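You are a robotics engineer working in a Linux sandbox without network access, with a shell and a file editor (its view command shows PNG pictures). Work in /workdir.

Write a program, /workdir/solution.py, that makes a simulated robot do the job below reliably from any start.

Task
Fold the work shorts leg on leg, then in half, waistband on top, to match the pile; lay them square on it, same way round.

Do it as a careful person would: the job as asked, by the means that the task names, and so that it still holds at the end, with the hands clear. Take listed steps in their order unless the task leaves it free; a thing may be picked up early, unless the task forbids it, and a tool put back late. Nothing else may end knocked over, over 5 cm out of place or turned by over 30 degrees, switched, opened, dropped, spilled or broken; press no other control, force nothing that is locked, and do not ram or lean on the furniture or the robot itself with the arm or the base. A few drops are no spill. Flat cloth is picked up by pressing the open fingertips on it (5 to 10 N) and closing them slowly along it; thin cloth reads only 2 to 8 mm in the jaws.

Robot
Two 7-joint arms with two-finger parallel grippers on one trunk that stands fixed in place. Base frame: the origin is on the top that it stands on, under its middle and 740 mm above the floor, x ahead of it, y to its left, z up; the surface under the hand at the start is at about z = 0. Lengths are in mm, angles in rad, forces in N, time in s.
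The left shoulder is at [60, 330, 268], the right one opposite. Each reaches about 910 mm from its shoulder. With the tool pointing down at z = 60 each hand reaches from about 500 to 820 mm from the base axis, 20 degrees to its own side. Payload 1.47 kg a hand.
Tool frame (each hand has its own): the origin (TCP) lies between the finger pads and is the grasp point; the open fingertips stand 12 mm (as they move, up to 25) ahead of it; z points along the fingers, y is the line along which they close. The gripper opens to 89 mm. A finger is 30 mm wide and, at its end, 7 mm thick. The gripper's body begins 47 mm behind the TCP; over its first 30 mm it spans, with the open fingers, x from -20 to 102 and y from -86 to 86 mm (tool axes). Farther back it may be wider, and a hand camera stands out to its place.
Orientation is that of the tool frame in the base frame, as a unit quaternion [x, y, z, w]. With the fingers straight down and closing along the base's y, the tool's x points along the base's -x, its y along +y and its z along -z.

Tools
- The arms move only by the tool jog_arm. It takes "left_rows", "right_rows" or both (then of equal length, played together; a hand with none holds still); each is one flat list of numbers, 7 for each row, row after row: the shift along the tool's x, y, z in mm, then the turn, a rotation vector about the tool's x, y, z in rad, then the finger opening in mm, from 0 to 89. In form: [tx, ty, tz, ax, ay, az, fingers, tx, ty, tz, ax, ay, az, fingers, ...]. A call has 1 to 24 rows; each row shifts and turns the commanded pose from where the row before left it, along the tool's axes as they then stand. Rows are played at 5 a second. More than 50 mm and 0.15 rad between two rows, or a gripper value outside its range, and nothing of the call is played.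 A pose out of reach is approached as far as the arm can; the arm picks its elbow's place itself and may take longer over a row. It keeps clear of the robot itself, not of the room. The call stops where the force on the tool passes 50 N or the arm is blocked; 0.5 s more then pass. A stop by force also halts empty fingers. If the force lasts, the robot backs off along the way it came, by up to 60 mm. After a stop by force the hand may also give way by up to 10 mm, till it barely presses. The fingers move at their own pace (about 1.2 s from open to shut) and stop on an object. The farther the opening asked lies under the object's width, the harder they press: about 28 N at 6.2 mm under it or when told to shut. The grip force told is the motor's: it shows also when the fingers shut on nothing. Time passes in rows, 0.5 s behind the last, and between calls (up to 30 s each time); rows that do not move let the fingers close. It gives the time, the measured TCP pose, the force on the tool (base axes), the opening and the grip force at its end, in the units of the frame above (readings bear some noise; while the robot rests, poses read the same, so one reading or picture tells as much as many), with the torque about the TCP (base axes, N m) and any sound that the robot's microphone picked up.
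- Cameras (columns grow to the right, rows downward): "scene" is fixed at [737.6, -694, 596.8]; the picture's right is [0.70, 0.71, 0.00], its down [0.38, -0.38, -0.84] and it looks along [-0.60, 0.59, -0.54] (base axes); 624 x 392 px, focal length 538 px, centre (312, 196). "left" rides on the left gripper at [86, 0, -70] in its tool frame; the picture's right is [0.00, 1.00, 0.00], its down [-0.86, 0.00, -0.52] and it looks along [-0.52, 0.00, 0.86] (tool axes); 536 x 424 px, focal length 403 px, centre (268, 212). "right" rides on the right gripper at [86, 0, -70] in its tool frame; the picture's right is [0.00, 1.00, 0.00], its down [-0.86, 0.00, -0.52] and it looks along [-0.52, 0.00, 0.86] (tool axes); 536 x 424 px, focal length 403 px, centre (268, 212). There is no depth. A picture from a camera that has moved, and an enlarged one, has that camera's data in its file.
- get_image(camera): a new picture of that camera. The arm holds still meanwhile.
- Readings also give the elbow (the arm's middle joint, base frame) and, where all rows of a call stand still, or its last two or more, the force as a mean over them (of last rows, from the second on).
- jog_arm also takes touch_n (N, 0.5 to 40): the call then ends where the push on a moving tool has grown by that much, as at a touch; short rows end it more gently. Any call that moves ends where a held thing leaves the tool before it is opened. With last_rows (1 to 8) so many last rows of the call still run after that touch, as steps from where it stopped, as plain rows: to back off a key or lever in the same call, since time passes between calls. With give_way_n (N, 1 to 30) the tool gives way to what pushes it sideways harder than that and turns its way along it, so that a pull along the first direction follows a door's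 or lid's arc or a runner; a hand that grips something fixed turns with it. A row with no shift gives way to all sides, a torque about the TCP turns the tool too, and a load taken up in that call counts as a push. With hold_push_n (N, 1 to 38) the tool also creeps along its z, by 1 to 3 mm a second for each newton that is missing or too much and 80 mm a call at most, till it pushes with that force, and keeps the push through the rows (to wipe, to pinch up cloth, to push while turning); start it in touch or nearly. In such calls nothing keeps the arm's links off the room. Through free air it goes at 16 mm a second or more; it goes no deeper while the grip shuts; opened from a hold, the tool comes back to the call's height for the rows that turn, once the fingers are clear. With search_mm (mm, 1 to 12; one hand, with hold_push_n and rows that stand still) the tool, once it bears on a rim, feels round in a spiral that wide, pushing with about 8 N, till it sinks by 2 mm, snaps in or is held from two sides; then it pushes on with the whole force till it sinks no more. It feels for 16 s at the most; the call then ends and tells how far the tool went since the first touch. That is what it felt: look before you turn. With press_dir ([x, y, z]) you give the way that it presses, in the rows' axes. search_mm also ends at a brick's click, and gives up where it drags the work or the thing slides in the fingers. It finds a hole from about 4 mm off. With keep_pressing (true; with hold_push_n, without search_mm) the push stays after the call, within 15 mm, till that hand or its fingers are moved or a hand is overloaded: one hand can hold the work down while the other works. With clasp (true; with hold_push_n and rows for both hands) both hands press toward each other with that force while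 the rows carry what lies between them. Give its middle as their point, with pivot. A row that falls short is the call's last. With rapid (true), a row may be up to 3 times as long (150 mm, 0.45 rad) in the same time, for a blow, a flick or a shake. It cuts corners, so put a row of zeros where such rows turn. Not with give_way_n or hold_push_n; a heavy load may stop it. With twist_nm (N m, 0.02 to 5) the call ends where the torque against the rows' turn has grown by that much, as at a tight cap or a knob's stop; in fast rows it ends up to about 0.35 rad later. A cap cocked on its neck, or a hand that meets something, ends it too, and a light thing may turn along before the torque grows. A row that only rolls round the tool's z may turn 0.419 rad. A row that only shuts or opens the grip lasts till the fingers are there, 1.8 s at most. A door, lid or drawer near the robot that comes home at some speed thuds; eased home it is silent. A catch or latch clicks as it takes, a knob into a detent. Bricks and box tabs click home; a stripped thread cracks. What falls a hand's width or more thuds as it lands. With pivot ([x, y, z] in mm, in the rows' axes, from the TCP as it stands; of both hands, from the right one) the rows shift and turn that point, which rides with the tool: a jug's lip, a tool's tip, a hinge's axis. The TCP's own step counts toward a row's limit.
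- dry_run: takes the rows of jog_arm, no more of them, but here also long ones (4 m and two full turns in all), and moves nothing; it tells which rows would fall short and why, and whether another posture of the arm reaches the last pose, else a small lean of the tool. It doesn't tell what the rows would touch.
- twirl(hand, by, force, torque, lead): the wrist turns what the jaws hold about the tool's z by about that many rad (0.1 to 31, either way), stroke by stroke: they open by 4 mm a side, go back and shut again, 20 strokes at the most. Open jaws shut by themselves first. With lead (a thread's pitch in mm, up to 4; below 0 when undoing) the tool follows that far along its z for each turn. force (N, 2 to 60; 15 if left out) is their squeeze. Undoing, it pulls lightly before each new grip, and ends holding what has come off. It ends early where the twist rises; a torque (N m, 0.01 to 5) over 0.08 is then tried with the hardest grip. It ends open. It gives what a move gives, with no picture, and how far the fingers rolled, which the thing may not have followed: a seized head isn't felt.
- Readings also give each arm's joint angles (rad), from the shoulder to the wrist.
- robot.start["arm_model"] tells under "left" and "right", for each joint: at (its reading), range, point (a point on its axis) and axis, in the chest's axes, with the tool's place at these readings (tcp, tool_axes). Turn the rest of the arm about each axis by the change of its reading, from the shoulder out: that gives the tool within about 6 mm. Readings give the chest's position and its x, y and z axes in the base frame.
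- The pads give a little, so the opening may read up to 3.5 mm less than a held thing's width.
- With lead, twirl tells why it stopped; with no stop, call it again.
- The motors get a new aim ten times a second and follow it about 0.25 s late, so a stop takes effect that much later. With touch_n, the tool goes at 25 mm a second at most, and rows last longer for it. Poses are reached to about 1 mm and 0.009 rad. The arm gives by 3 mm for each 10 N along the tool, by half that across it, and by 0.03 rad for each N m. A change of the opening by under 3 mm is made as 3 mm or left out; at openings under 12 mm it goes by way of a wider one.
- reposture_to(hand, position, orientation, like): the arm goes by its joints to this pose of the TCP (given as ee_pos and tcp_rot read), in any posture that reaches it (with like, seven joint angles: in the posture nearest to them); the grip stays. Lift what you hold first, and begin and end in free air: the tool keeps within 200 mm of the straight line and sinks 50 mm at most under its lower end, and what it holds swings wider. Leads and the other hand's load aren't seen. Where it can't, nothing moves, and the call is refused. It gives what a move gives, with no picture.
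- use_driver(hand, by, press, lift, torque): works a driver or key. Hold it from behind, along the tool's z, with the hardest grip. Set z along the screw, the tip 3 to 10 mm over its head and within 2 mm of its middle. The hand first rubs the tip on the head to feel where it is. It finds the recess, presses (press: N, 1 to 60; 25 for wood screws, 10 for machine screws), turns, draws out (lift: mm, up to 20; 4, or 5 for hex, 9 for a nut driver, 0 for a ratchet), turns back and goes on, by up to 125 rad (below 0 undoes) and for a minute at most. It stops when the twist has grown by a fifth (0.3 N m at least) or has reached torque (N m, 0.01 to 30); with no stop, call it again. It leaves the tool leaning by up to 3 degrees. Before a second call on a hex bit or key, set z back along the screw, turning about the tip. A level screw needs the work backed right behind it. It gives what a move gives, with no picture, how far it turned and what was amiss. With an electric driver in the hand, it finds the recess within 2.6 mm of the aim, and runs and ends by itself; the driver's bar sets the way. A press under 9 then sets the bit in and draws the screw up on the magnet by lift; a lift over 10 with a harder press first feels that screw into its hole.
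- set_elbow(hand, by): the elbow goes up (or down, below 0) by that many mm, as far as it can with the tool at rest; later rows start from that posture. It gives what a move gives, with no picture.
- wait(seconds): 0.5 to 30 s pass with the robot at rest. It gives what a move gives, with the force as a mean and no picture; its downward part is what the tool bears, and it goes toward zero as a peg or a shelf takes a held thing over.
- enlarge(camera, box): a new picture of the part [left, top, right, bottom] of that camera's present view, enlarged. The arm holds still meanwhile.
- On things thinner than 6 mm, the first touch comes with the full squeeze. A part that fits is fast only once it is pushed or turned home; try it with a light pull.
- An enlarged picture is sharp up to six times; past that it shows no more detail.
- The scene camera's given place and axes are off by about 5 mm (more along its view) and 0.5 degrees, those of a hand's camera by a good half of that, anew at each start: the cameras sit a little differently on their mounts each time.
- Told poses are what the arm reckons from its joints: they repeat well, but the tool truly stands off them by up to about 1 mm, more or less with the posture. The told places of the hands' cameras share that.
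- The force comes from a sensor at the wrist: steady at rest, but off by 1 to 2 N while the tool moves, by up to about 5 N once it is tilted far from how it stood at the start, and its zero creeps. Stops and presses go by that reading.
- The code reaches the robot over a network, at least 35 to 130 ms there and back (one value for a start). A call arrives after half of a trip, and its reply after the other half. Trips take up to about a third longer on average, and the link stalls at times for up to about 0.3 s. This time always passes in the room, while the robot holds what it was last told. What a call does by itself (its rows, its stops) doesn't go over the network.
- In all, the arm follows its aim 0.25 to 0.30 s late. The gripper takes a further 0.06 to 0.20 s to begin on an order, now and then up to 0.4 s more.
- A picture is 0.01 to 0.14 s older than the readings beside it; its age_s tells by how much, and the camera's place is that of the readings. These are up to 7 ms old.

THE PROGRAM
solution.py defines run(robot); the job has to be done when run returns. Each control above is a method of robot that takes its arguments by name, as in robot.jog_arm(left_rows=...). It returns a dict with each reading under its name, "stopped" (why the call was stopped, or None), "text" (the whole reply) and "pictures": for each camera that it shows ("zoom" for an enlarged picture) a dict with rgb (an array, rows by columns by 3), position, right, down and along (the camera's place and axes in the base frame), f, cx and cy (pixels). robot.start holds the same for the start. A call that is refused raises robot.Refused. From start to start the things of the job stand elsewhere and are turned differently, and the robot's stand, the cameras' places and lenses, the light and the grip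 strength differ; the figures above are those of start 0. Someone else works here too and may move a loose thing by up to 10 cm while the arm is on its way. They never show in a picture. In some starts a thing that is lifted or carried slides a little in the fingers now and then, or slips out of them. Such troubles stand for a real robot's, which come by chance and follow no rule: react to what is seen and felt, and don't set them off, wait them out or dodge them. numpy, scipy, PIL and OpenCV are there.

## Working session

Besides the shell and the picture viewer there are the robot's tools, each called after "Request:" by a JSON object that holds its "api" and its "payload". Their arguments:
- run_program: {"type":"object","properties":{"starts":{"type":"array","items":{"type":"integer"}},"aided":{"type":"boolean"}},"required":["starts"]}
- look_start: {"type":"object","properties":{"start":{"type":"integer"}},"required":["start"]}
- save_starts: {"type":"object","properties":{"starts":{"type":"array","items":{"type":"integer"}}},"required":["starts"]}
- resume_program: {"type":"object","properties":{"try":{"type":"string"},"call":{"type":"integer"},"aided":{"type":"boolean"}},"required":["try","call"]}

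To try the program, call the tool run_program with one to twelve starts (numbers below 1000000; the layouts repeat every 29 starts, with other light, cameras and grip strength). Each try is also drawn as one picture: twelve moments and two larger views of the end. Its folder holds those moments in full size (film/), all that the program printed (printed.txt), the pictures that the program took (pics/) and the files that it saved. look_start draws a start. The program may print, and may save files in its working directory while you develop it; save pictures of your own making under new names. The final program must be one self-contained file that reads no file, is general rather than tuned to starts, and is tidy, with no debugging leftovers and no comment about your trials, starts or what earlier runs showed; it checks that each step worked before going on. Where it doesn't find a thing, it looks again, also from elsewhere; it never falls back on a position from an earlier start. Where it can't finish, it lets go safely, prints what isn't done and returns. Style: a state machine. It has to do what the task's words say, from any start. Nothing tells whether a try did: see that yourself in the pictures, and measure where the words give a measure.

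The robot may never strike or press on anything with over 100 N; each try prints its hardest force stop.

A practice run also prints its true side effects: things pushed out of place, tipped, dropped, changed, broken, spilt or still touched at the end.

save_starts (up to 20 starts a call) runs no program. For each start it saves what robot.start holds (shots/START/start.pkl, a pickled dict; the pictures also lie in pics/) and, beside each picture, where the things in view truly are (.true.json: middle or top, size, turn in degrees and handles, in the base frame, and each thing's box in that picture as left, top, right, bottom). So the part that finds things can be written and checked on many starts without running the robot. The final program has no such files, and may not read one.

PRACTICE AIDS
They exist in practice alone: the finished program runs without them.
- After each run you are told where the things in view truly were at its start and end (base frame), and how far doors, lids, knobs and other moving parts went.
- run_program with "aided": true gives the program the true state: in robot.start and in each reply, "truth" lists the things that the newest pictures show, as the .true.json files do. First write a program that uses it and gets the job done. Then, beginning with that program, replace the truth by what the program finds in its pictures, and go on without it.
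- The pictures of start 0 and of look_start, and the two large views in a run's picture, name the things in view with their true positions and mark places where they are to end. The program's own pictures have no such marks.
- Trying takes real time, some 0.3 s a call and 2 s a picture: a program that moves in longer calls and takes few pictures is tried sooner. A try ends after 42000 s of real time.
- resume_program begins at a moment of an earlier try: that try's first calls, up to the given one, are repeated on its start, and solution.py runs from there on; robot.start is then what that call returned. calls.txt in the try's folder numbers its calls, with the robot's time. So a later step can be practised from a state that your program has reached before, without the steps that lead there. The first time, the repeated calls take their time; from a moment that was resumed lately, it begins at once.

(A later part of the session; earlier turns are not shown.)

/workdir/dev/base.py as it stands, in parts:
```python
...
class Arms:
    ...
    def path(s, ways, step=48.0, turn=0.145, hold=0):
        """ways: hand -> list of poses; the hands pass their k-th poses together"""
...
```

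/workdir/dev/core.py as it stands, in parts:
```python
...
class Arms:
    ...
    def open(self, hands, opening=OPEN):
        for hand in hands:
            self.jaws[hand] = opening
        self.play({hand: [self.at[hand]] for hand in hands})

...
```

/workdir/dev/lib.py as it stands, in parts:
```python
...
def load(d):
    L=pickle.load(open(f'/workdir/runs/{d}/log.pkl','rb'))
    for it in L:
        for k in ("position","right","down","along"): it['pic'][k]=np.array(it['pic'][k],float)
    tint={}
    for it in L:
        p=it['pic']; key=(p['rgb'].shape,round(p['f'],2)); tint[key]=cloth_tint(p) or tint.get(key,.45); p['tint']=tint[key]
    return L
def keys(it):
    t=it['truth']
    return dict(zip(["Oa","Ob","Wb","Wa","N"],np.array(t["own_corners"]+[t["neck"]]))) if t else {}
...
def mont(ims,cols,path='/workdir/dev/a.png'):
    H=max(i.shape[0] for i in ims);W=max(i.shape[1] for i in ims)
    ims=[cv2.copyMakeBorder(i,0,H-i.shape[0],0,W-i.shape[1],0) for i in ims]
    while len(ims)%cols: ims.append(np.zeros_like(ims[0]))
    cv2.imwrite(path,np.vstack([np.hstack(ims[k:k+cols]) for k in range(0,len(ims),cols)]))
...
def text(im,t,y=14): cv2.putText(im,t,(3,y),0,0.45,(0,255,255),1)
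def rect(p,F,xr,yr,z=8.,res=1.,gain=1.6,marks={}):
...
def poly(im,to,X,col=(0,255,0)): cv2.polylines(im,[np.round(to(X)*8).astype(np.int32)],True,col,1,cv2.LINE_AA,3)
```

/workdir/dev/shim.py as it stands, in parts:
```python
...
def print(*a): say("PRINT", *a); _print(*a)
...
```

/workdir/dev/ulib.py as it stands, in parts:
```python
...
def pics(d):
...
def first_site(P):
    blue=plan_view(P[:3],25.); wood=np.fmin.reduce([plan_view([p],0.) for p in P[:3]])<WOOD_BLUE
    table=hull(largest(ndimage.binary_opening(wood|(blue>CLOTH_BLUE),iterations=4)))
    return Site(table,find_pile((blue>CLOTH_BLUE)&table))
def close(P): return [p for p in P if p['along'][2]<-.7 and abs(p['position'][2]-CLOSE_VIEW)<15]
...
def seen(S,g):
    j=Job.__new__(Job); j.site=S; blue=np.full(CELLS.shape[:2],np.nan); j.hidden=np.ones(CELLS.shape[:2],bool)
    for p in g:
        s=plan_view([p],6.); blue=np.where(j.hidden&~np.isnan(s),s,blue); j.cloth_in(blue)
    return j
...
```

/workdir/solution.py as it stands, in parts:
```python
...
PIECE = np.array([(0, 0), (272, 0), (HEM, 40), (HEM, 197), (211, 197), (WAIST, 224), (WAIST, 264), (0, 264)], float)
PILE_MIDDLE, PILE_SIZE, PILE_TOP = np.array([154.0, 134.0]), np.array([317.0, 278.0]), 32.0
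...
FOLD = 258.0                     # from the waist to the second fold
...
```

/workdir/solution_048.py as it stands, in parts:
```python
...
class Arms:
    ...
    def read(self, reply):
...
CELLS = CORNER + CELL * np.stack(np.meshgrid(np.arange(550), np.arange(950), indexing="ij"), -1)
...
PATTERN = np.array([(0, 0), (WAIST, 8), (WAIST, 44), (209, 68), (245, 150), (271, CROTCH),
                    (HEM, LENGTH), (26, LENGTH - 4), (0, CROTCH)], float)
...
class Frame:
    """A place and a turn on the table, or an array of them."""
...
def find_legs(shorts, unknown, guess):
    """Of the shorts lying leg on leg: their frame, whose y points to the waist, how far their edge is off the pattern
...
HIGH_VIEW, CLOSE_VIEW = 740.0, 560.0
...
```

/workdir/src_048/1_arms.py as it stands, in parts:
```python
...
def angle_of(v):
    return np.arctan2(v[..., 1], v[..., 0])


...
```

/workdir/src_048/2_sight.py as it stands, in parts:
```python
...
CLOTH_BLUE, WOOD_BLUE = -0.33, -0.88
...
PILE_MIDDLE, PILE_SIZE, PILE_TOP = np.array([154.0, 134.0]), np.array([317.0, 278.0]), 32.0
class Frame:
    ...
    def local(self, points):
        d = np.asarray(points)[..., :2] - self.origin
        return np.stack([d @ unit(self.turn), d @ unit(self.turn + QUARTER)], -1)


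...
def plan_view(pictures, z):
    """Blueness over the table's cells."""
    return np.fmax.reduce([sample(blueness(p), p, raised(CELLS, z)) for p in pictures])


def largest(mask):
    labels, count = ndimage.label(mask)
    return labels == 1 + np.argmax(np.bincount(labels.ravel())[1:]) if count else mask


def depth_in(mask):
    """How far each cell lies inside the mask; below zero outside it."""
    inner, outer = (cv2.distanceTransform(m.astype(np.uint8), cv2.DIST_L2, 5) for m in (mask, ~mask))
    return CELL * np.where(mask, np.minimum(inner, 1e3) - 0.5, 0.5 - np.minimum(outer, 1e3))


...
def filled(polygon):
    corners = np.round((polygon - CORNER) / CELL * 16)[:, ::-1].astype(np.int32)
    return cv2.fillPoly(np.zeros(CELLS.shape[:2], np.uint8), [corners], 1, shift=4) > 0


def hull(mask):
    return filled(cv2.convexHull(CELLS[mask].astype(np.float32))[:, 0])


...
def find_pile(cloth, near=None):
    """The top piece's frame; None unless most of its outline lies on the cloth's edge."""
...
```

View /workdir/dev/a.png

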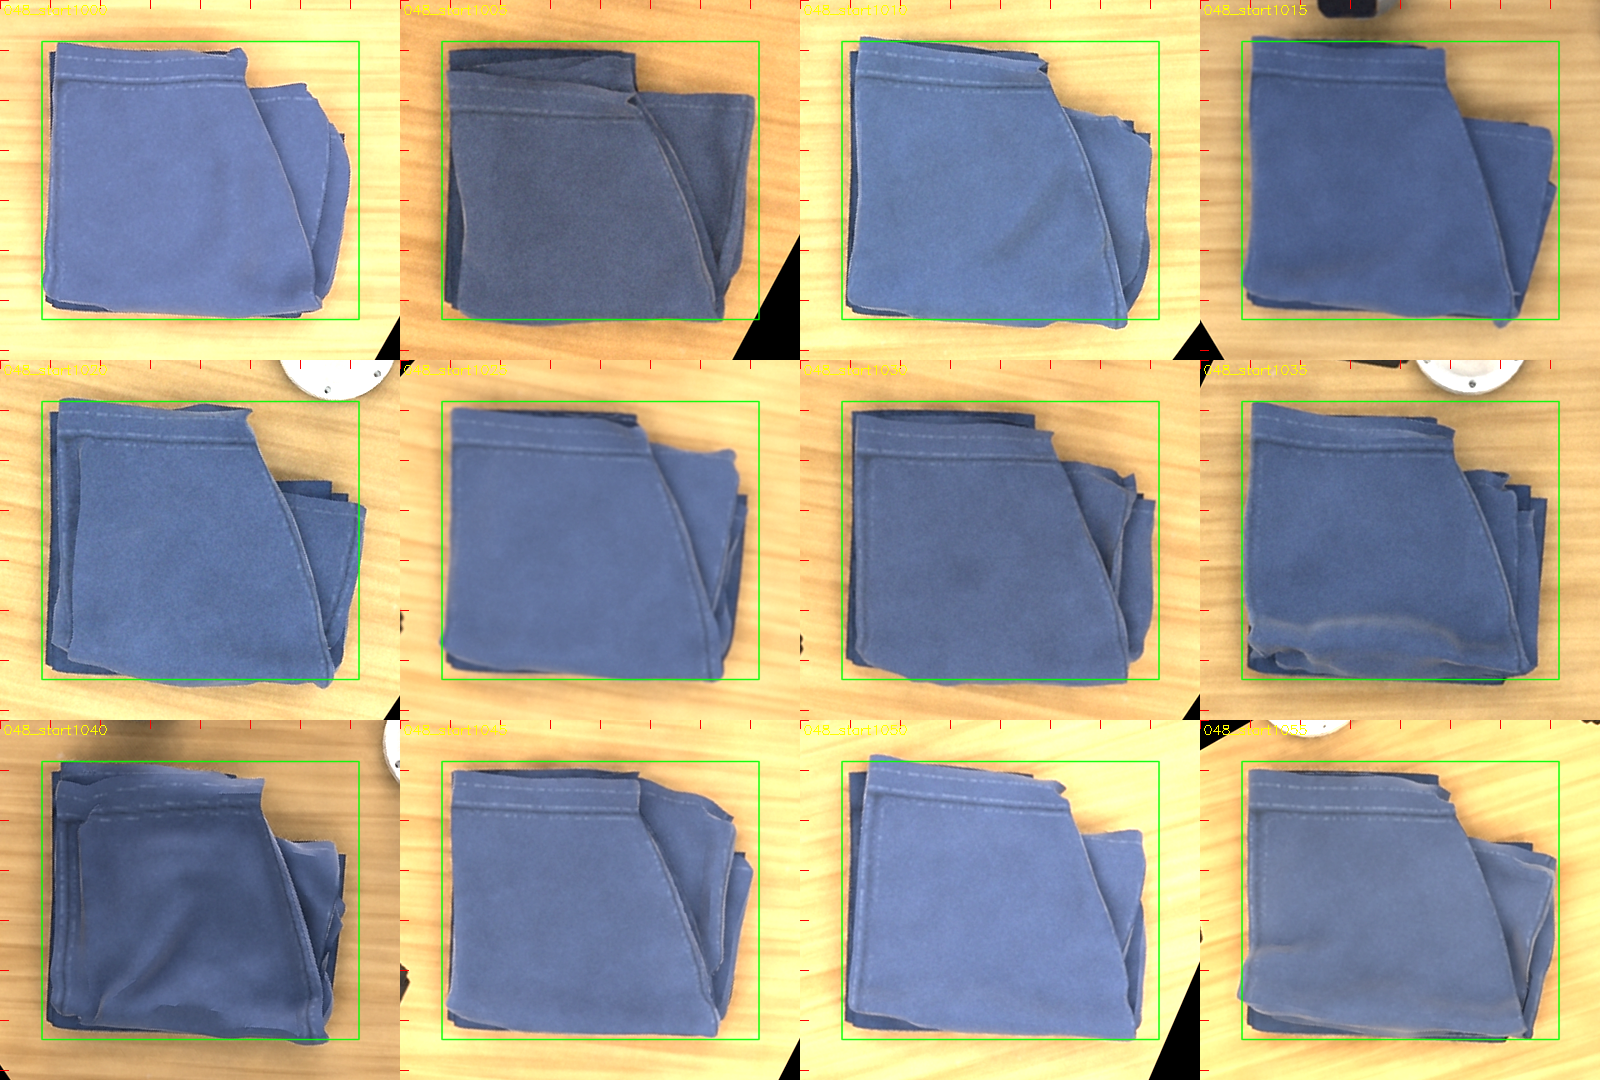

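```bash
cd /workdir && ls runs/048_start1035 runs/048_start1035/film | head -40; python3 -c "
from PIL import Image
import glob
for f in sorted(glob.glob('runs/048_start1035/film/*'))[-3:]: print(f, Image.open(f).size)
print(Image.open('runs/048_start1035/film.png').size)"
```

```text
runs/048_start1035:
calls.txt
film
film.png
pics
printed.txt
solution.py

runs/048_start1035/film:
00_0s.png
01_28s.png
02_47s.png
03_73s.png
04_89s.png
05_113s.png
06_143s.png
07_192s.png
08_229s.png
09_295s.png
10_353s.png
11_419s.png
runs/048_start1035/film/09_295s.png (640, 400)
runs/048_start1035/film/10_353s.png (640, 400)
runs/048_start1035/film/11_419s.png (640, 400)
(1280, 1000)
```

View /workdir/runs/048_start1035/film.png

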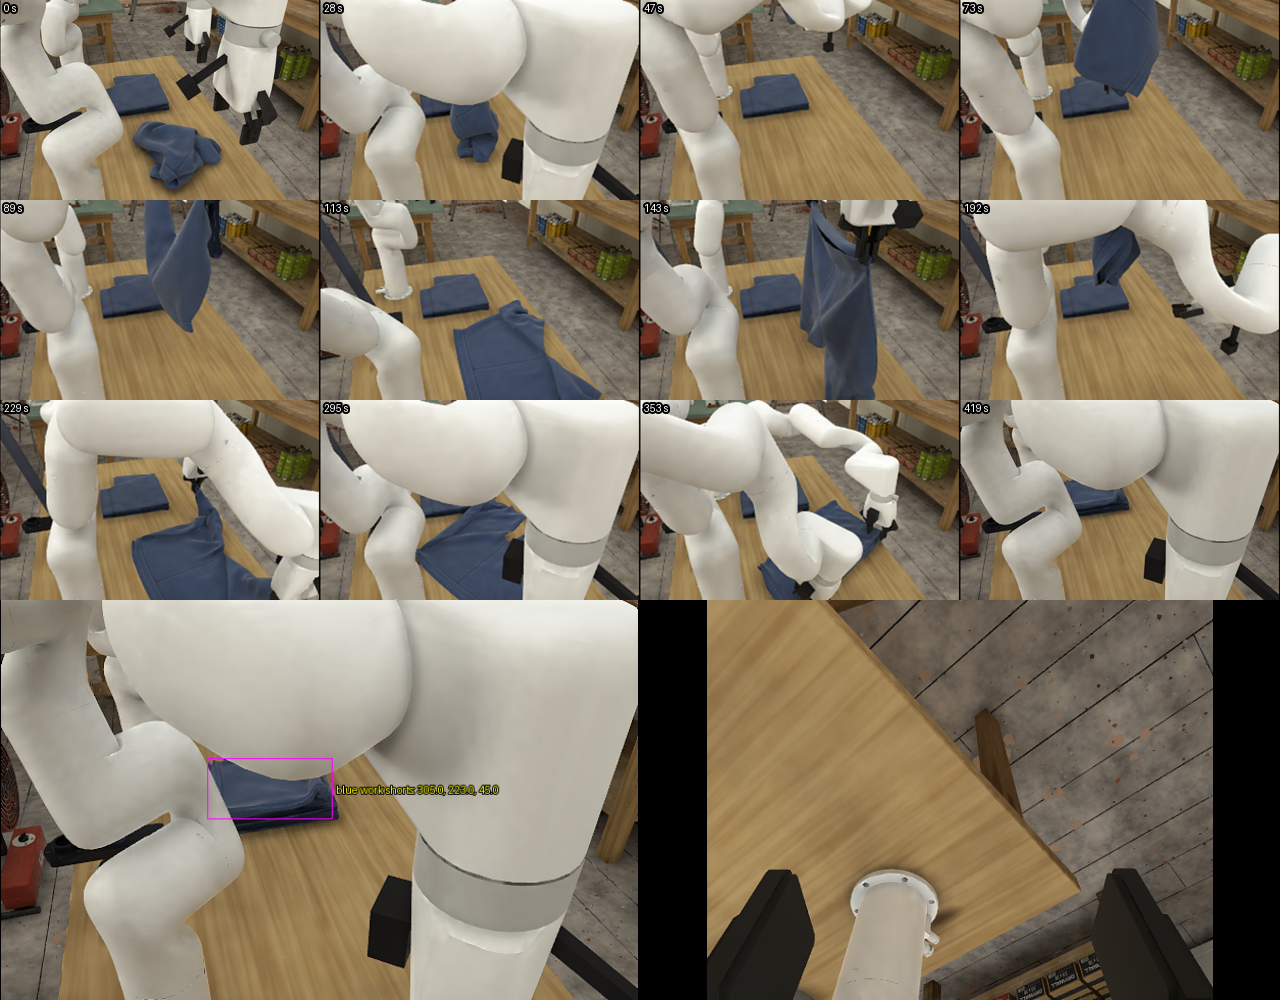

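```bash
cd /workdir; cat dev/lib.py | head -60; cat > dev/ulegs.py <<'E'
exec(open('/workdir/dev/ulib.py').read())
ims=[]
for d in sys.argv[1:]:
    P=pics(d); S=first_site(P)
    L=[p for p in P if p['along'][2]<-.7 and abs(p['position'][2]-CLOSE_VIEW-60)<15]
    L=[p for p in L if L[-1]['n']-p['n']<8]
    j=seen(S,L); c=CELLS[j.shorts].mean(0)
    best=None
    for t in np.radians(np.arange(0,360,20)):
        g=Frame(Frame(c,t)(-135,250),t); r=find_legs(j.shorts,j.unknown|(S.table<0),g)
        if best is None or r[1]<best[1]: best=r
    F=best[0]
    im,to=rect(L[0],F,(-40,330),(-520,40),z=8,res=1.25,gain=1.6); poly(im,to,F(*(PATTERN*(1,-1)).T)); text(im,f'{d[9:]} {best[1]:.0f} {best[2]:.0f}'); ims.append(im)
mont(ims,6)
E
python3 dev/ulegs.py $(cd runs; ls -d 048_*)
```

```text
import sys,pickle,time,glob,json
exec(''.join(open(f).read() for f in sorted(glob.glob('/workdir/src/[1-9]*.py'))))
def load(d):
    L=pickle.load(open(f'/workdir/runs/{d}/log.pkl','rb'))
    for it in L:
        for k in ("position","right","down","along"): it['pic'][k]=np.array(it['pic'][k],float)
    tint={}
    for it in L:
        p=it['pic']; key=(p['rgb'].shape,round(p['f'],2)); tint[key]=cloth_tint(p) or tint.get(key,.45); p['tint']=tint[key]
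    return L
def keys(it):
    t=it['truth']
    return dict(zip(["Oa","Ob","Wb","Wa","N"],np.array(t["own_corners"]+[t["neck"]]))) if t else {}
def near(it,p): return " ".join(f"{n}:{d}" for d,n in sorted((int(norm(v[:len(p)]-p)),n) for n,v in keys(it).items())[:2])
def bits(b): return np.unpackbits(b)[:CELLS.shape[0]*CELLS.shape[1]].reshape(CELLS.shape[:2])>0
def mont(ims,cols,path='/workdir/dev/a.png'):
    H=max(i.shape[0] for i in ims);W=max(i.shape[1] for i in ims)
    ims=[cv2.copyMakeBorder(i,0,H-i.shape[0],0,W-i.shape[1],0) for i in ims]
    while len(ims)%cols: ims.append(np.zeros_like(ims[0]))
    cv2.imwrite(path,np.vstack([np.hstack(ims[k:k+cols]) for k in range(0,len(ims),cols)]))
def bgr(p): return p['rgb'][:,:,2::-1].copy()
def dot(im,p,x,col=(0,0,255),r=3): cv2.circle(im,tuple(int(round(v)) for v in project(p,x)),r,col,-1)
def line(im,p,X,col=(0,255,0)): cv2.polylines(im,[np.round(project(p,X)*8).astype(np.int32)],True,col,1,cv2.LINE_AA,3)
def text(im,t,y=14): cv2.putText(im,t,(3,y),0,0.45,(0,255,255),1)
def rect(p,F,xr,yr,z=8.,res=1.,gain=1.6,marks={}):
    g=np.stack(np.meshgrid(np.arange(*xr,res),np.arange(yr[1],yr[0],-res)),-1)
    px=project(p,raised(F(g[...,0],g[...,1]),z)).astype(np.float32)
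    im=np.clip(cv2.remap(bgr(p),px[...,0],px[...,1],cv2.INTER_CUBIC)*gain,0,255).astype(np.uint8)
    to=lambda X:np.stack([(F.local(X)[...,0]-xr[0])/res,(yr[1]-F.local(X)[...,1])/res],-1)
    for n,v in marks.items():
        u=tuple(int(a) for a in to(np.asarray(v,float))); cv2.circle(im,u,3,(0,0,255),-1); cv2.putText(im,n,u,0,.5,(0,255,0),1)
    for k in range(0,2000,int(50/res)): cv2.line(im,(k,0),(k,8),(0,0,255)); cv2.line(im,(0,k),(8,k),(0,0,255))
    return im,to
def poly(im,to,X,col=(0,255,0)): cv2.polylines(im,[np.round(to(X)*8).astype(np.int32)],True,col,1,cv2.LINE_AA,3)
```

View /workdir/dev/a.png

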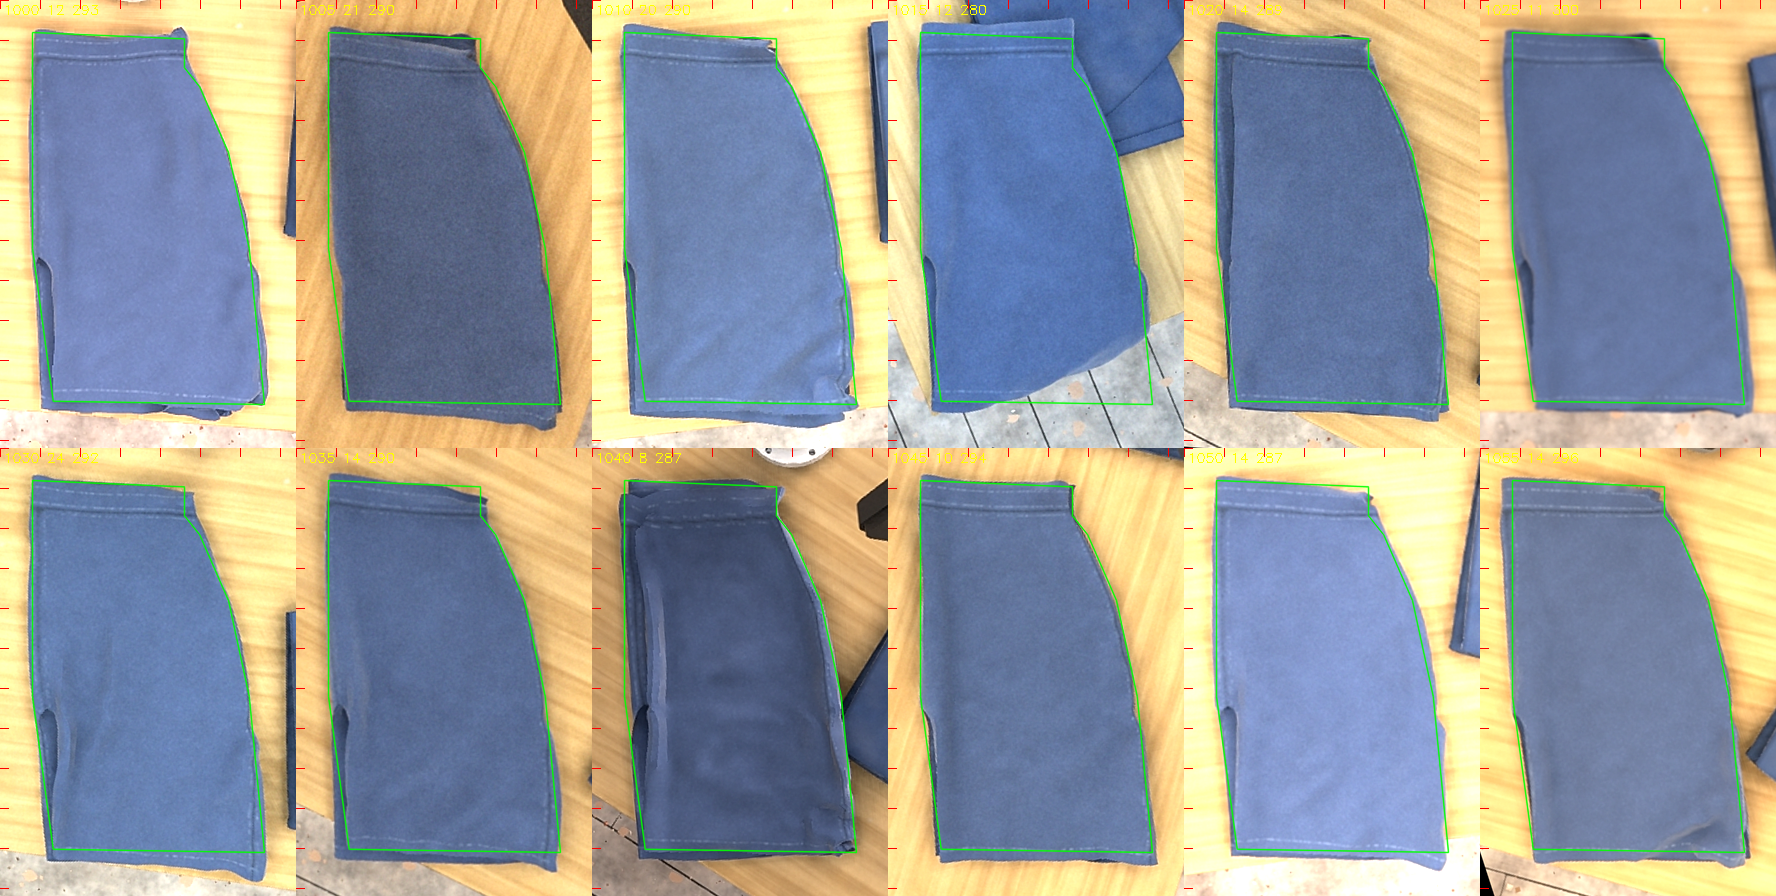

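```bash
cd /workdir && cat > dev/uz.py <<'E'
exec(open('/workdir/dev/ulib.py').read())
ims=[];top=[]
for d in sys.argv[1:]:
    P=pics(d); S=first_site(P); C=close(P)
    F=find_pile(plan_view([C[-2]],28.)>CLOTH_BLUE,S.pile(*PILE_MIDDLE)) or S.pile; B=Frame(F(*PILE_MIDDLE),F.turn+.017)
    for k,z,L in ((-2,30,top),(-1,45,ims)):
        im,to=rect(C[k],B,(-180,180),(-165,165),z=z,res=.8,gain=2.0); text(im,d); L.append(im)
mont(top+ims,len(top))
E
python3 dev/uz.py 048_start1035 048_start1040 048_start1045 048_start1000
```

```text
(no output)
```

View /workdir/dev/a.png

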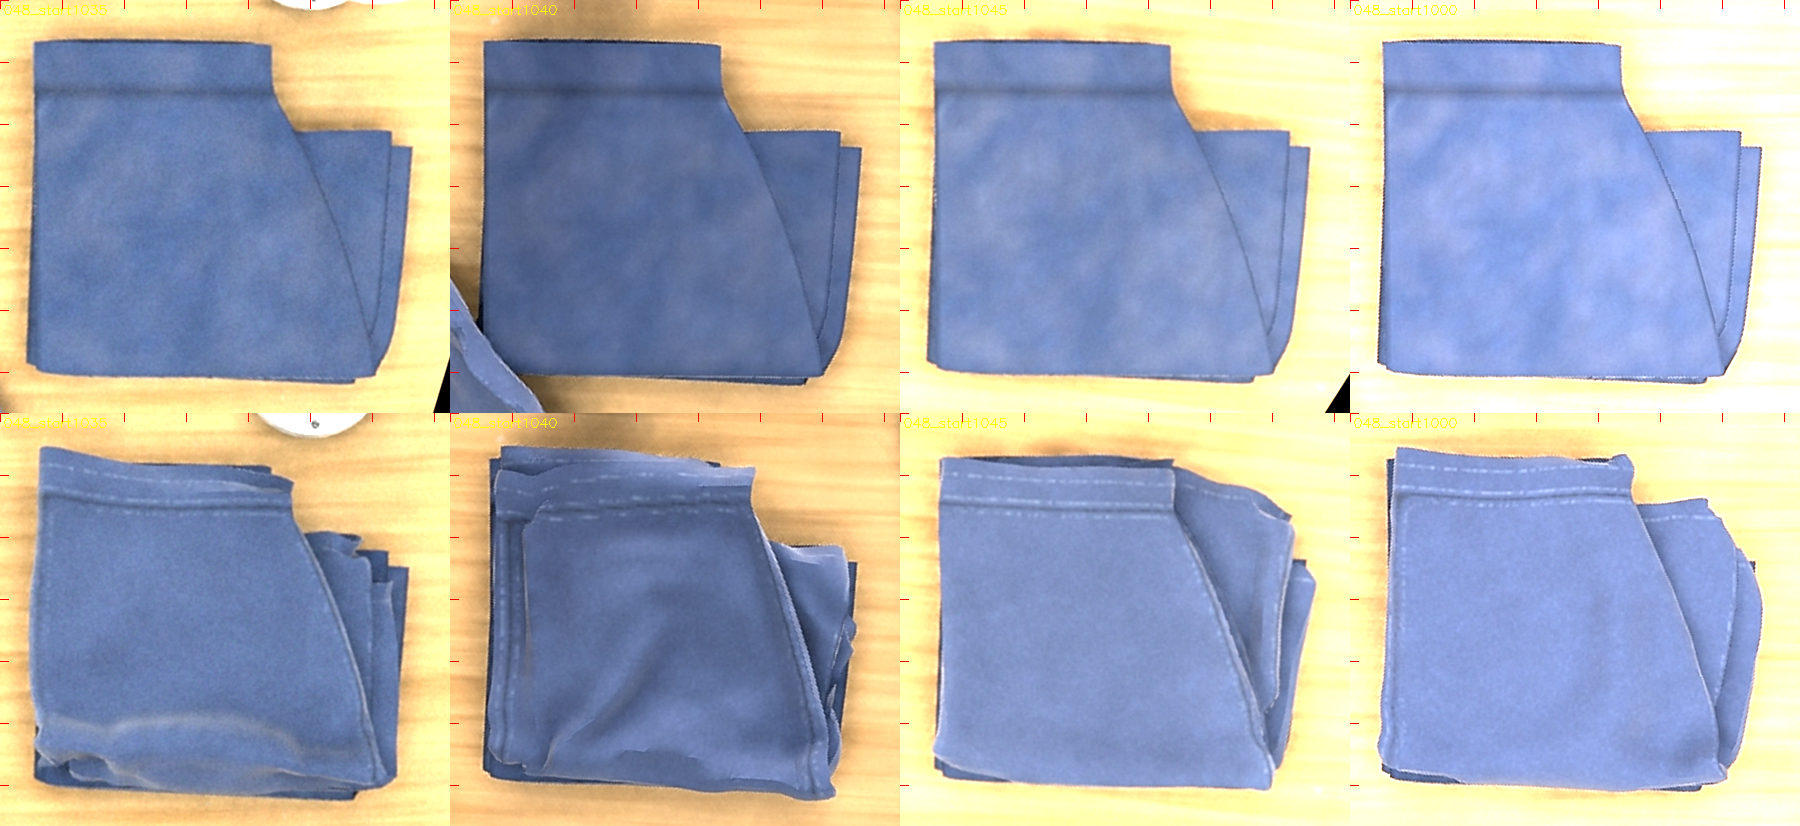

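```bash
cd /workdir && cat > dev/th.py <<'E'
exec(open('/workdir/dev/lib.py').read())
import re,os
for d in sorted(sum([glob.glob(f'/workdir/runs/{n}_*') for n in sys.argv[1:]],[])):
    d=os.path.basename(d)
    try: L=load(d)
    except Exception: continue
    T=open(f'/workdir/runs/{d}/say.txt').read()
    for m in re.finditer(r'HALVE #(\d+).*?(?=^[A-Z]{3})',T,re.S|re.M):
        s=m.group(0); laid=re.search(r'laid #(\d+) t\d+ l(\S+) w(\S+) g(\S+) \S+ r(\S+) w(\S+)',s); shut=re.search(r'shut #(\d+) t\d+ l(\S+) w(\S+) \S+ \S+ r(\S+) w(\S+)',s)
        if not laid: continue
        n=int(laid.group(1)); V=lambda t:np.array(list(map(float,t.split(','))))
        l,r=V(laid.group(2)),V(laid.group(5)); F=Frame(r[:2],angle_of(l-r)); F=Frame(F(-32,0),F.turn)
        l0,r0=V(shut.group(2)),V(shut.group(4)); G=Frame(r0[:2],angle_of(l0-r0)); G=Frame(G(-32,0),G.turn)
        pre=[it for it in L if it['tag']=='halve' and it['call']<n and it['truth']][-1]
        dn=[it for it in L if it['tag']=='down' and abs(it['call']-n)<3]; fi=[it for it in L if it['call']>n and it['tag'] in('pat','check') and it['truth']]
        if not dn or not fi or not dn[0]['truth']: continue
        k0,k1,k2=keys(pre),keys(dn[0]),keys(fi[0])
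        i,o=('a','b') if F.local(k2['Oa'])[1]>F.local(k2['Ob'])[1] else ('b','a')
        row=lambda k,F:' '.join(f'{abs(F.local(k[q])[1]):3.0f}' for q in ('N','W'+o,'W'+i,'O'+o,'O'+i))
        print(d[:3],d[9:].ljust(3),'w',shut.group(3).rjust(4),shut.group(5).rjust(4),'>',laid.group(3).rjust(4),laid.group(6).rjust(4),'|',row(k0,G),'|',row(k1,F),'|',row(k2,F),'| dz',int(k2['W'+o][2]-k2['W'+i][2]),'z',int(l0[2]),int(l[2]))
E
echo "pre/down/final: N Wo Wi Oo Oi"; python3 dev/th.py 037 042 045
```

```text
pre/down/final: N Wo Wi Oo Oi
042 301 w 11.3  8.7 >  9.3  7.5 | 259 249 245 212 205 | 245 236 248 139 191 | 246 237 250 139 191 | dz -5 z 30 67
042 307 w 13.7 11.2 > 13.2 10.8 | 252 240 241 217 205 | 228 226 232 169 202 | 229 227 233 170 202 | dz 12 z 30 66
042 316 w 10.2  8.3 >  9.0  7.0 | 258 262 250 155 127 | 249 258 245 106 183 | 250 259 247 106 183 | dz 1 z 32 67
042 316 w 11.5 12.2 >  9.9 10.2 | 255 253 243 158 130 | 244 244 245 121 175 | 245 245 246 121 175 | dz 16 z 30 67
042 60  w 10.4  9.5 > 10.4  9.5 | 255 242 236 195 212 | 242 231 236 144 212 | 242 232 236 144 212 | dz 20 z 29 66
042 62  w 13.7 12.5 > 12.5  8.9 | 255 230 241 218 214 | 233 219 228 165 218 | 234 220 228 165 218 | dz 7 z 30 67
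042 63  w 11.6 10.9 >  8.9  9.6 | 253 253 230 187 210 | 253 242 227 104 175 | 253 243 227 104 176 | dz 20 z 30 68
042 67  w 10.8 11.2 >  9.6  8.8 | 261 256 241 183 186 | 247 244 234 100 158 | 248 245 235 100 158 | dz 12 z 30 67
042 83  w  9.2  8.7 >  8.1  8.7 | 251 242 235 206 221 | 231 222 220 149 214 | 232 224 222 149 214 | dz 8 z 32 67
042 84  w 10.4 10.4 > 10.1 10.1 | 252 245 231 170 136 | 245 232 241 135 174 | 246 232 241 135 175 | dz 11 z 30 68
042 90  w  7.9 12.0 >  7.7 10.8 | 251 242 251 203 178 | 232 221 246 139 185 | 233 222 245 139 185 | dz 10 z 33 68
045 112 w  9.0 10.5 >  8.2 10.1 | 237 247 235 194 204 | 237 231 226  86 210 | 237 232 226  87 210 | dz 2 z 30 66
045 113 w  8.8 11.5 >  8.5 11.5 | 265 260 231 148 126 | 258 254 225 104 187 | 258 254 225 104 188 | dz 14 z 34 67
045 119 w  9.6 10.8 >  9.6  8.8 | 252 232 240 217 208 | 230 216 231 139 217 | 231 218 231 139 217 | dz 19 z 29 67
045 59  w  8.8 10.8 >  6.6 10.1 | 257 250 246 201 196 | 237 233 239 137 184 | 239 237 242 137 184 | dz 20 z 30 67
045 64  w 10.4 14.1 > 10.4 11.1 | 243 242 247 199 198 | 239 234 248 135 201 | 240 235 248 135 201 | dz 3 z 30 67
045 65  w 10.8 11.5 >  9.7 11.2 | 244 243 218 205 182 | 230 223 231 154 208 | 231 228 231 154 208 | dz 32 z 32 67
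045 70  w 11.1 11.8 > 10.0 11.1 | 253 245 252 201 202 | 247 232 245 133 150 | 248 232 245 133 150 | dz 20 z 32 69
045 73  w 10.1  9.6 >  8.9  9.1 | 248 240 239 216 209 | 224 225 231 143 210 | 225 228 232 143 210 | dz 14 z 30 66
045 92  w  8.4 11.6 >  7.6 10.4 | 264 250 251 215 206 | 247 235 253 145 178 | 248 236 253 146 178 | dz 12 z 31 66
```

```bash
cd /workdir; cat > dev/fins.py <<'E'
# collects (before, after) pictures of all finals into dev/fins.pkl
exec(open('/workdir/dev/ulib.py').read())
import re
out=pickle.load(open('/workdir/dev/fins.pkl','rb')) if os.path.exists('/workdir/dev/fins.pkl') else {}
for d in sorted(sum([glob.glob(f'/workdir/runs/{n}_*') for n in sys.argv[1:]],[])):
    d=os.path.basename(d); src=open(f'/workdir/runs/{d}/solution.py').read()
    par=(re.search(r'^FOLD = (\S+)',src,re.M).group(1),re.search(r'lane = Frame\(site.pile\((.*?)\+',src).group(1))
    if os.path.exists(f'/workdir/runs/{d}/log.pkl'):
        L=load(d); P=[dict(it['pic'],tag=it['tag'],n=it['call'],keys=keys(it)) for it in L if it['tag'] in('survey','halve','check')]
        C=close(P); pairs=[(a,b) for a,b in zip(C,C[1:]) if a['tag']=='halve' and b['tag']=='check']
    else:
        P=pics(d); C=close(P); pairs=[(a,b) for a,b in zip(C,C[1:]) if b['n']-a['n']<45]
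    if not pairs: continue
    S=first_site(P)
    for k,(a,b) in enumerate(pairs):
        F=find_pile((plan_view([a],28.)>CLOTH_BLUE)&(S.table>-40),S.pile(*PILE_MIDDLE)) or S.pile
        out[d[:3]+'_'+d[9:]+'abcdefgh'[k]*(len(pairs)>1)]=dict(a=a,b=b,F=(F.origin,F.turn),par=par)
pickle.dump(out,open('/workdir/dev/fins.pkl','wb'))
print(Counter((k[:3],v['par']) for k,v in out.items()))
E
python3 dev/fins.py 037 038 042 045 048
cat > dev/favg.py <<'E'
exec(open('/workdir/dev/ulib.py').read())
D=pickle.load(open('/workdir/dev/fins.pkl','rb')); ims=[]
def avg(ks,w,z):
    R=[]
    for k in ks:
        F=Frame(*D[k]['F']); im,to=rect(D[k][w],F,(-40,340),(-50,300),z=z,res=.6,gain=1.); R.append(im*(130/np.median(im[200:400,150:350,0])))
    im=np.clip(np.median(R,0),0,255).astype(np.uint8); poly(im,to,F(*PIECE.T)); poly(im,to,F(*(PILE_MIDDLE+PILE_SIZE/2*np.array([(1,1),(1,-1),(-1,-1),(-1,1)])).T),(0,0,255)); return im
ims=[avg(list(D),'a',28)]+[avg([k for k in D if k[:3] in g.split(',')],'b',48) for g in sys.argv[1:]]
mont(ims,3)
E
python3 dev/favg.py 037,038 042,045,048
```

```text
Counter({('038', ('261.0', '6.0, 18.0 ')): 14, ('048', ('258.0', '6.0, 22.0 ')): 12, ('042', ('258.0', '6.0, 22.0 ')): 11, ('037', ('261.0', '6.0, 18.0 ')): 10, ('045', ('258.0', '6.0, 22.0 ')): 9})
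```

View /workdir/dev/a.png

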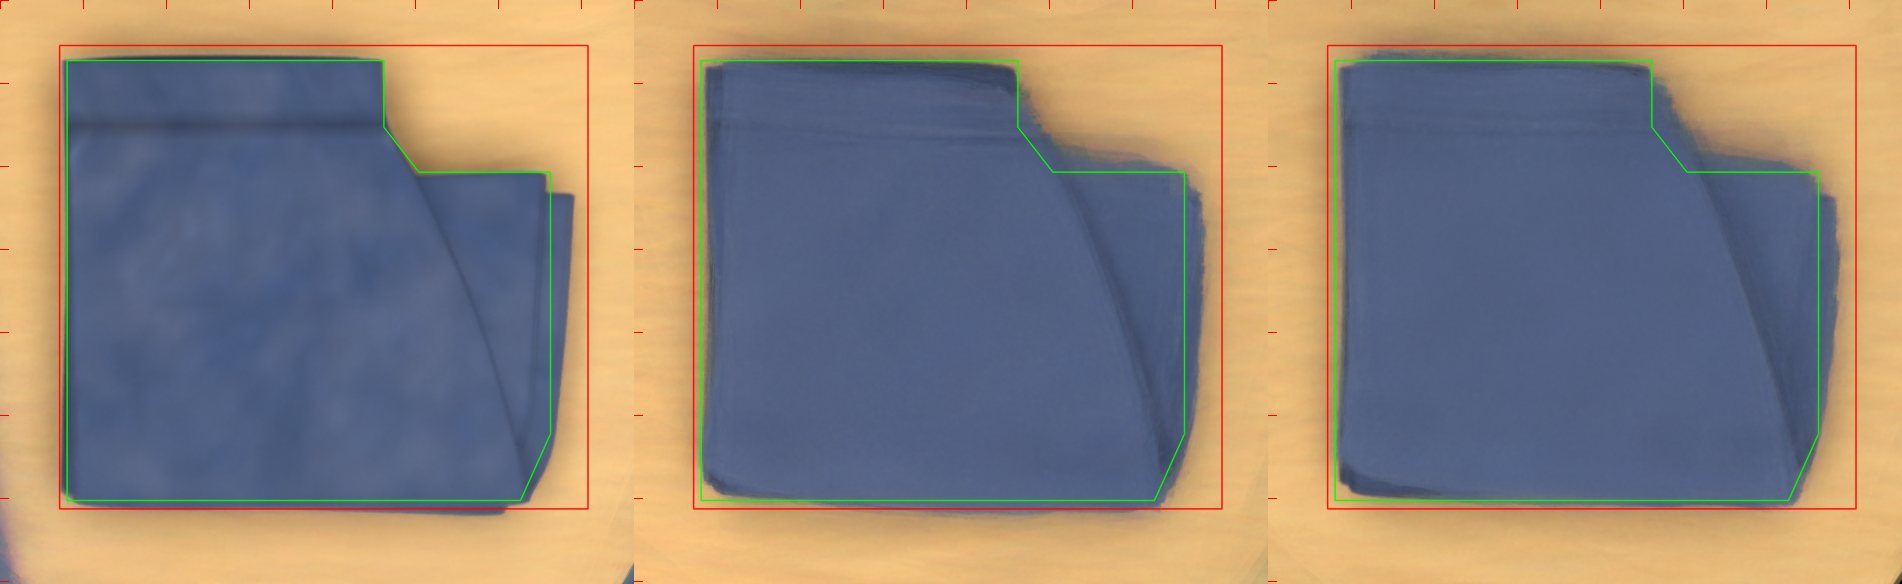

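```bash
cd /workdir && cat > dev/fnum.py <<'E'
exec(open('/workdir/dev/ulib.py').read())
D=pickle.load(open('/workdir/dev/fins.pkl','rb')); R=[]
TRUE=np.array([(-3,-3),(277,-3),(295,35),(304,184),(287,184),(287,197),(211,197),(190,224),(190,266),(-3,266)],float)
for k,v in D.items():
    if sys.argv[1:] and k[:3] not in sys.argv[1:]: continue
    F=Frame(*v['F']); m=ndimage.binary_opening(plan_view([v['b']],47.)>CLOTH_BLUE,iterations=2); d=-depth_in(filled(F(*TRUE.T)))
    m=largest(m&(d<110)); x,y=F.local(CELLS[m]).T; dd=d[m]
    ch=-depth_in(hull(filled(F(*TRUE.T))))[m].max()
    R.append([y.max()-266,-3-y.min(),-3-x.min(),x.max()-304,y[x>235].max()-197,dd[(x>190)&(y>184)].max(),ch])
    print(k.ljust(9),*[f'{a:3.0f}' for a in R[-1]],end=' |  ' if len(R)%3 else '\n')
print('\nwaist fold straight outer hem notchdist hull'); print(np.round(np.percentile(R,[25,50,75,90],axis=0)))
E
python3 dev/fnum.py
```

```text
037_36     -4   7  -3   5   8  15 -134 |  037_39      3   5  -4  -8  39  37 -135 |  037_42     -4   2  -1  -4  37  36 -137
037_43     -5   1  -3  -8  30  29 -133 |  037_51     -2   4  -2  -0   4   7 -134 |  037_53     -3  15   6   2  13  13 -135
037_55     -3   3  -0  -3  -4   7 -137 |  037_57      0   8  -9   7  -3   3 -134 |  037_58      0   8  -6   2  21  21 -135
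037_61      5   0  -4   2   7  13 -135 |  038_290     6  12  -2  -6  -2   9 -136 |  038_300    -2  -1  -4  -2  22  22 -135
038_301     7   6  -4  -0   5   7 -135 |  038_306    -5   3  -4  10  18  23 -137 |  038_307a   24   2  37  -6   0   9 -135
038_307b   -6   7   5  -2  21  21 -135 |  038_308    -1  11  -5  -1  -3  12 -135 |  038_310a    4  19  -4   2   2  35 -137
038_310b   -3  13  -6  -5  16  27 -137 |  038_311    -2   1  -3   1   5   9 -137 |  038_313    -1   1  -4   5  23  25 -137
038_315    -7   8  -6   8  -2  13 -135 |  038_316    -2  16   4  -4  12  15 -136 |  038_317     6   1  -5   2  -2  12 -137
042_301    10  -1  -8   4   5  22 -135 |  042_307    -4   2   4  -4  30  29 -135 |  042_316a   24   0  -2  -4   9  15 -137
042_316b   16  -1   4   2   9  11 -137 |  042_60      7   1  -7 -11  27  27 -133 |  042_62      1   0  -2 -10  44  42 -135
042_63     11   6  -6  -1   2  16 -138 |  042_67      5   5  -6  11  -3   7 -137 |  042_83     -5   2  -3  -4  30  31 -137
042_84     14   2   4   6  -1  16 -137 |  042_90      3   3  -6   9   7  14 -135 |  045_112    -0   1  -4  -7  32  31 -137
045_113    22   5  -5   4   9  21 -137 |  045_119    -5   3  -4  -8  33  31 -135 |  045_59      0   8  -7   7   4  17 -137
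045_64     14   1  -4  -1  28  27 -134 |  045_65     -2  -3  -1   2  29  27 -134 |  045_70      6   2  -6   5   3  17 -133
045_73     -2  -1  -2  -3  37  35 -137 |  045_92      5   5  -6  11   7   9 -138 |  048_1000    1  -3  -3  -2  34  31 -133
048_1005   -3   7  -4   1  25  25 -137 |  048_1010    7   7  -6  -1   5   9 -134 |  048_1015    8   3  -3   2  -3   7 -137
048_1020    6   7  -6  12  -2  15 -137 |  048_1025   -4   0  -2  -6  27  26 -135 |  048_1030   -4   7  -7   1  12  14 -137
048_1035    2   4  -2  -7   6  13 -137 |  048_1040    3   2  -8  -7  -3  21 -137 |  048_1045   -2  -5  -8  -1  44  43 -137
048_1050   10  -1  -6  -6   8  25 -134 |  048_1055   -5   2   2   3  -4  12 -135 |  
waist fold straight outer hem notchdist hull
[[  -3.    1.   -6.   -4.    2.   12. -137.]
 [   0.    3.   -4.   -0.    8.   17. -136.]
 [   6.    7.   -2.    3.   27.   27. -135.]
 [  13.   10.    4.    8.   33.   33. -134.]]
```

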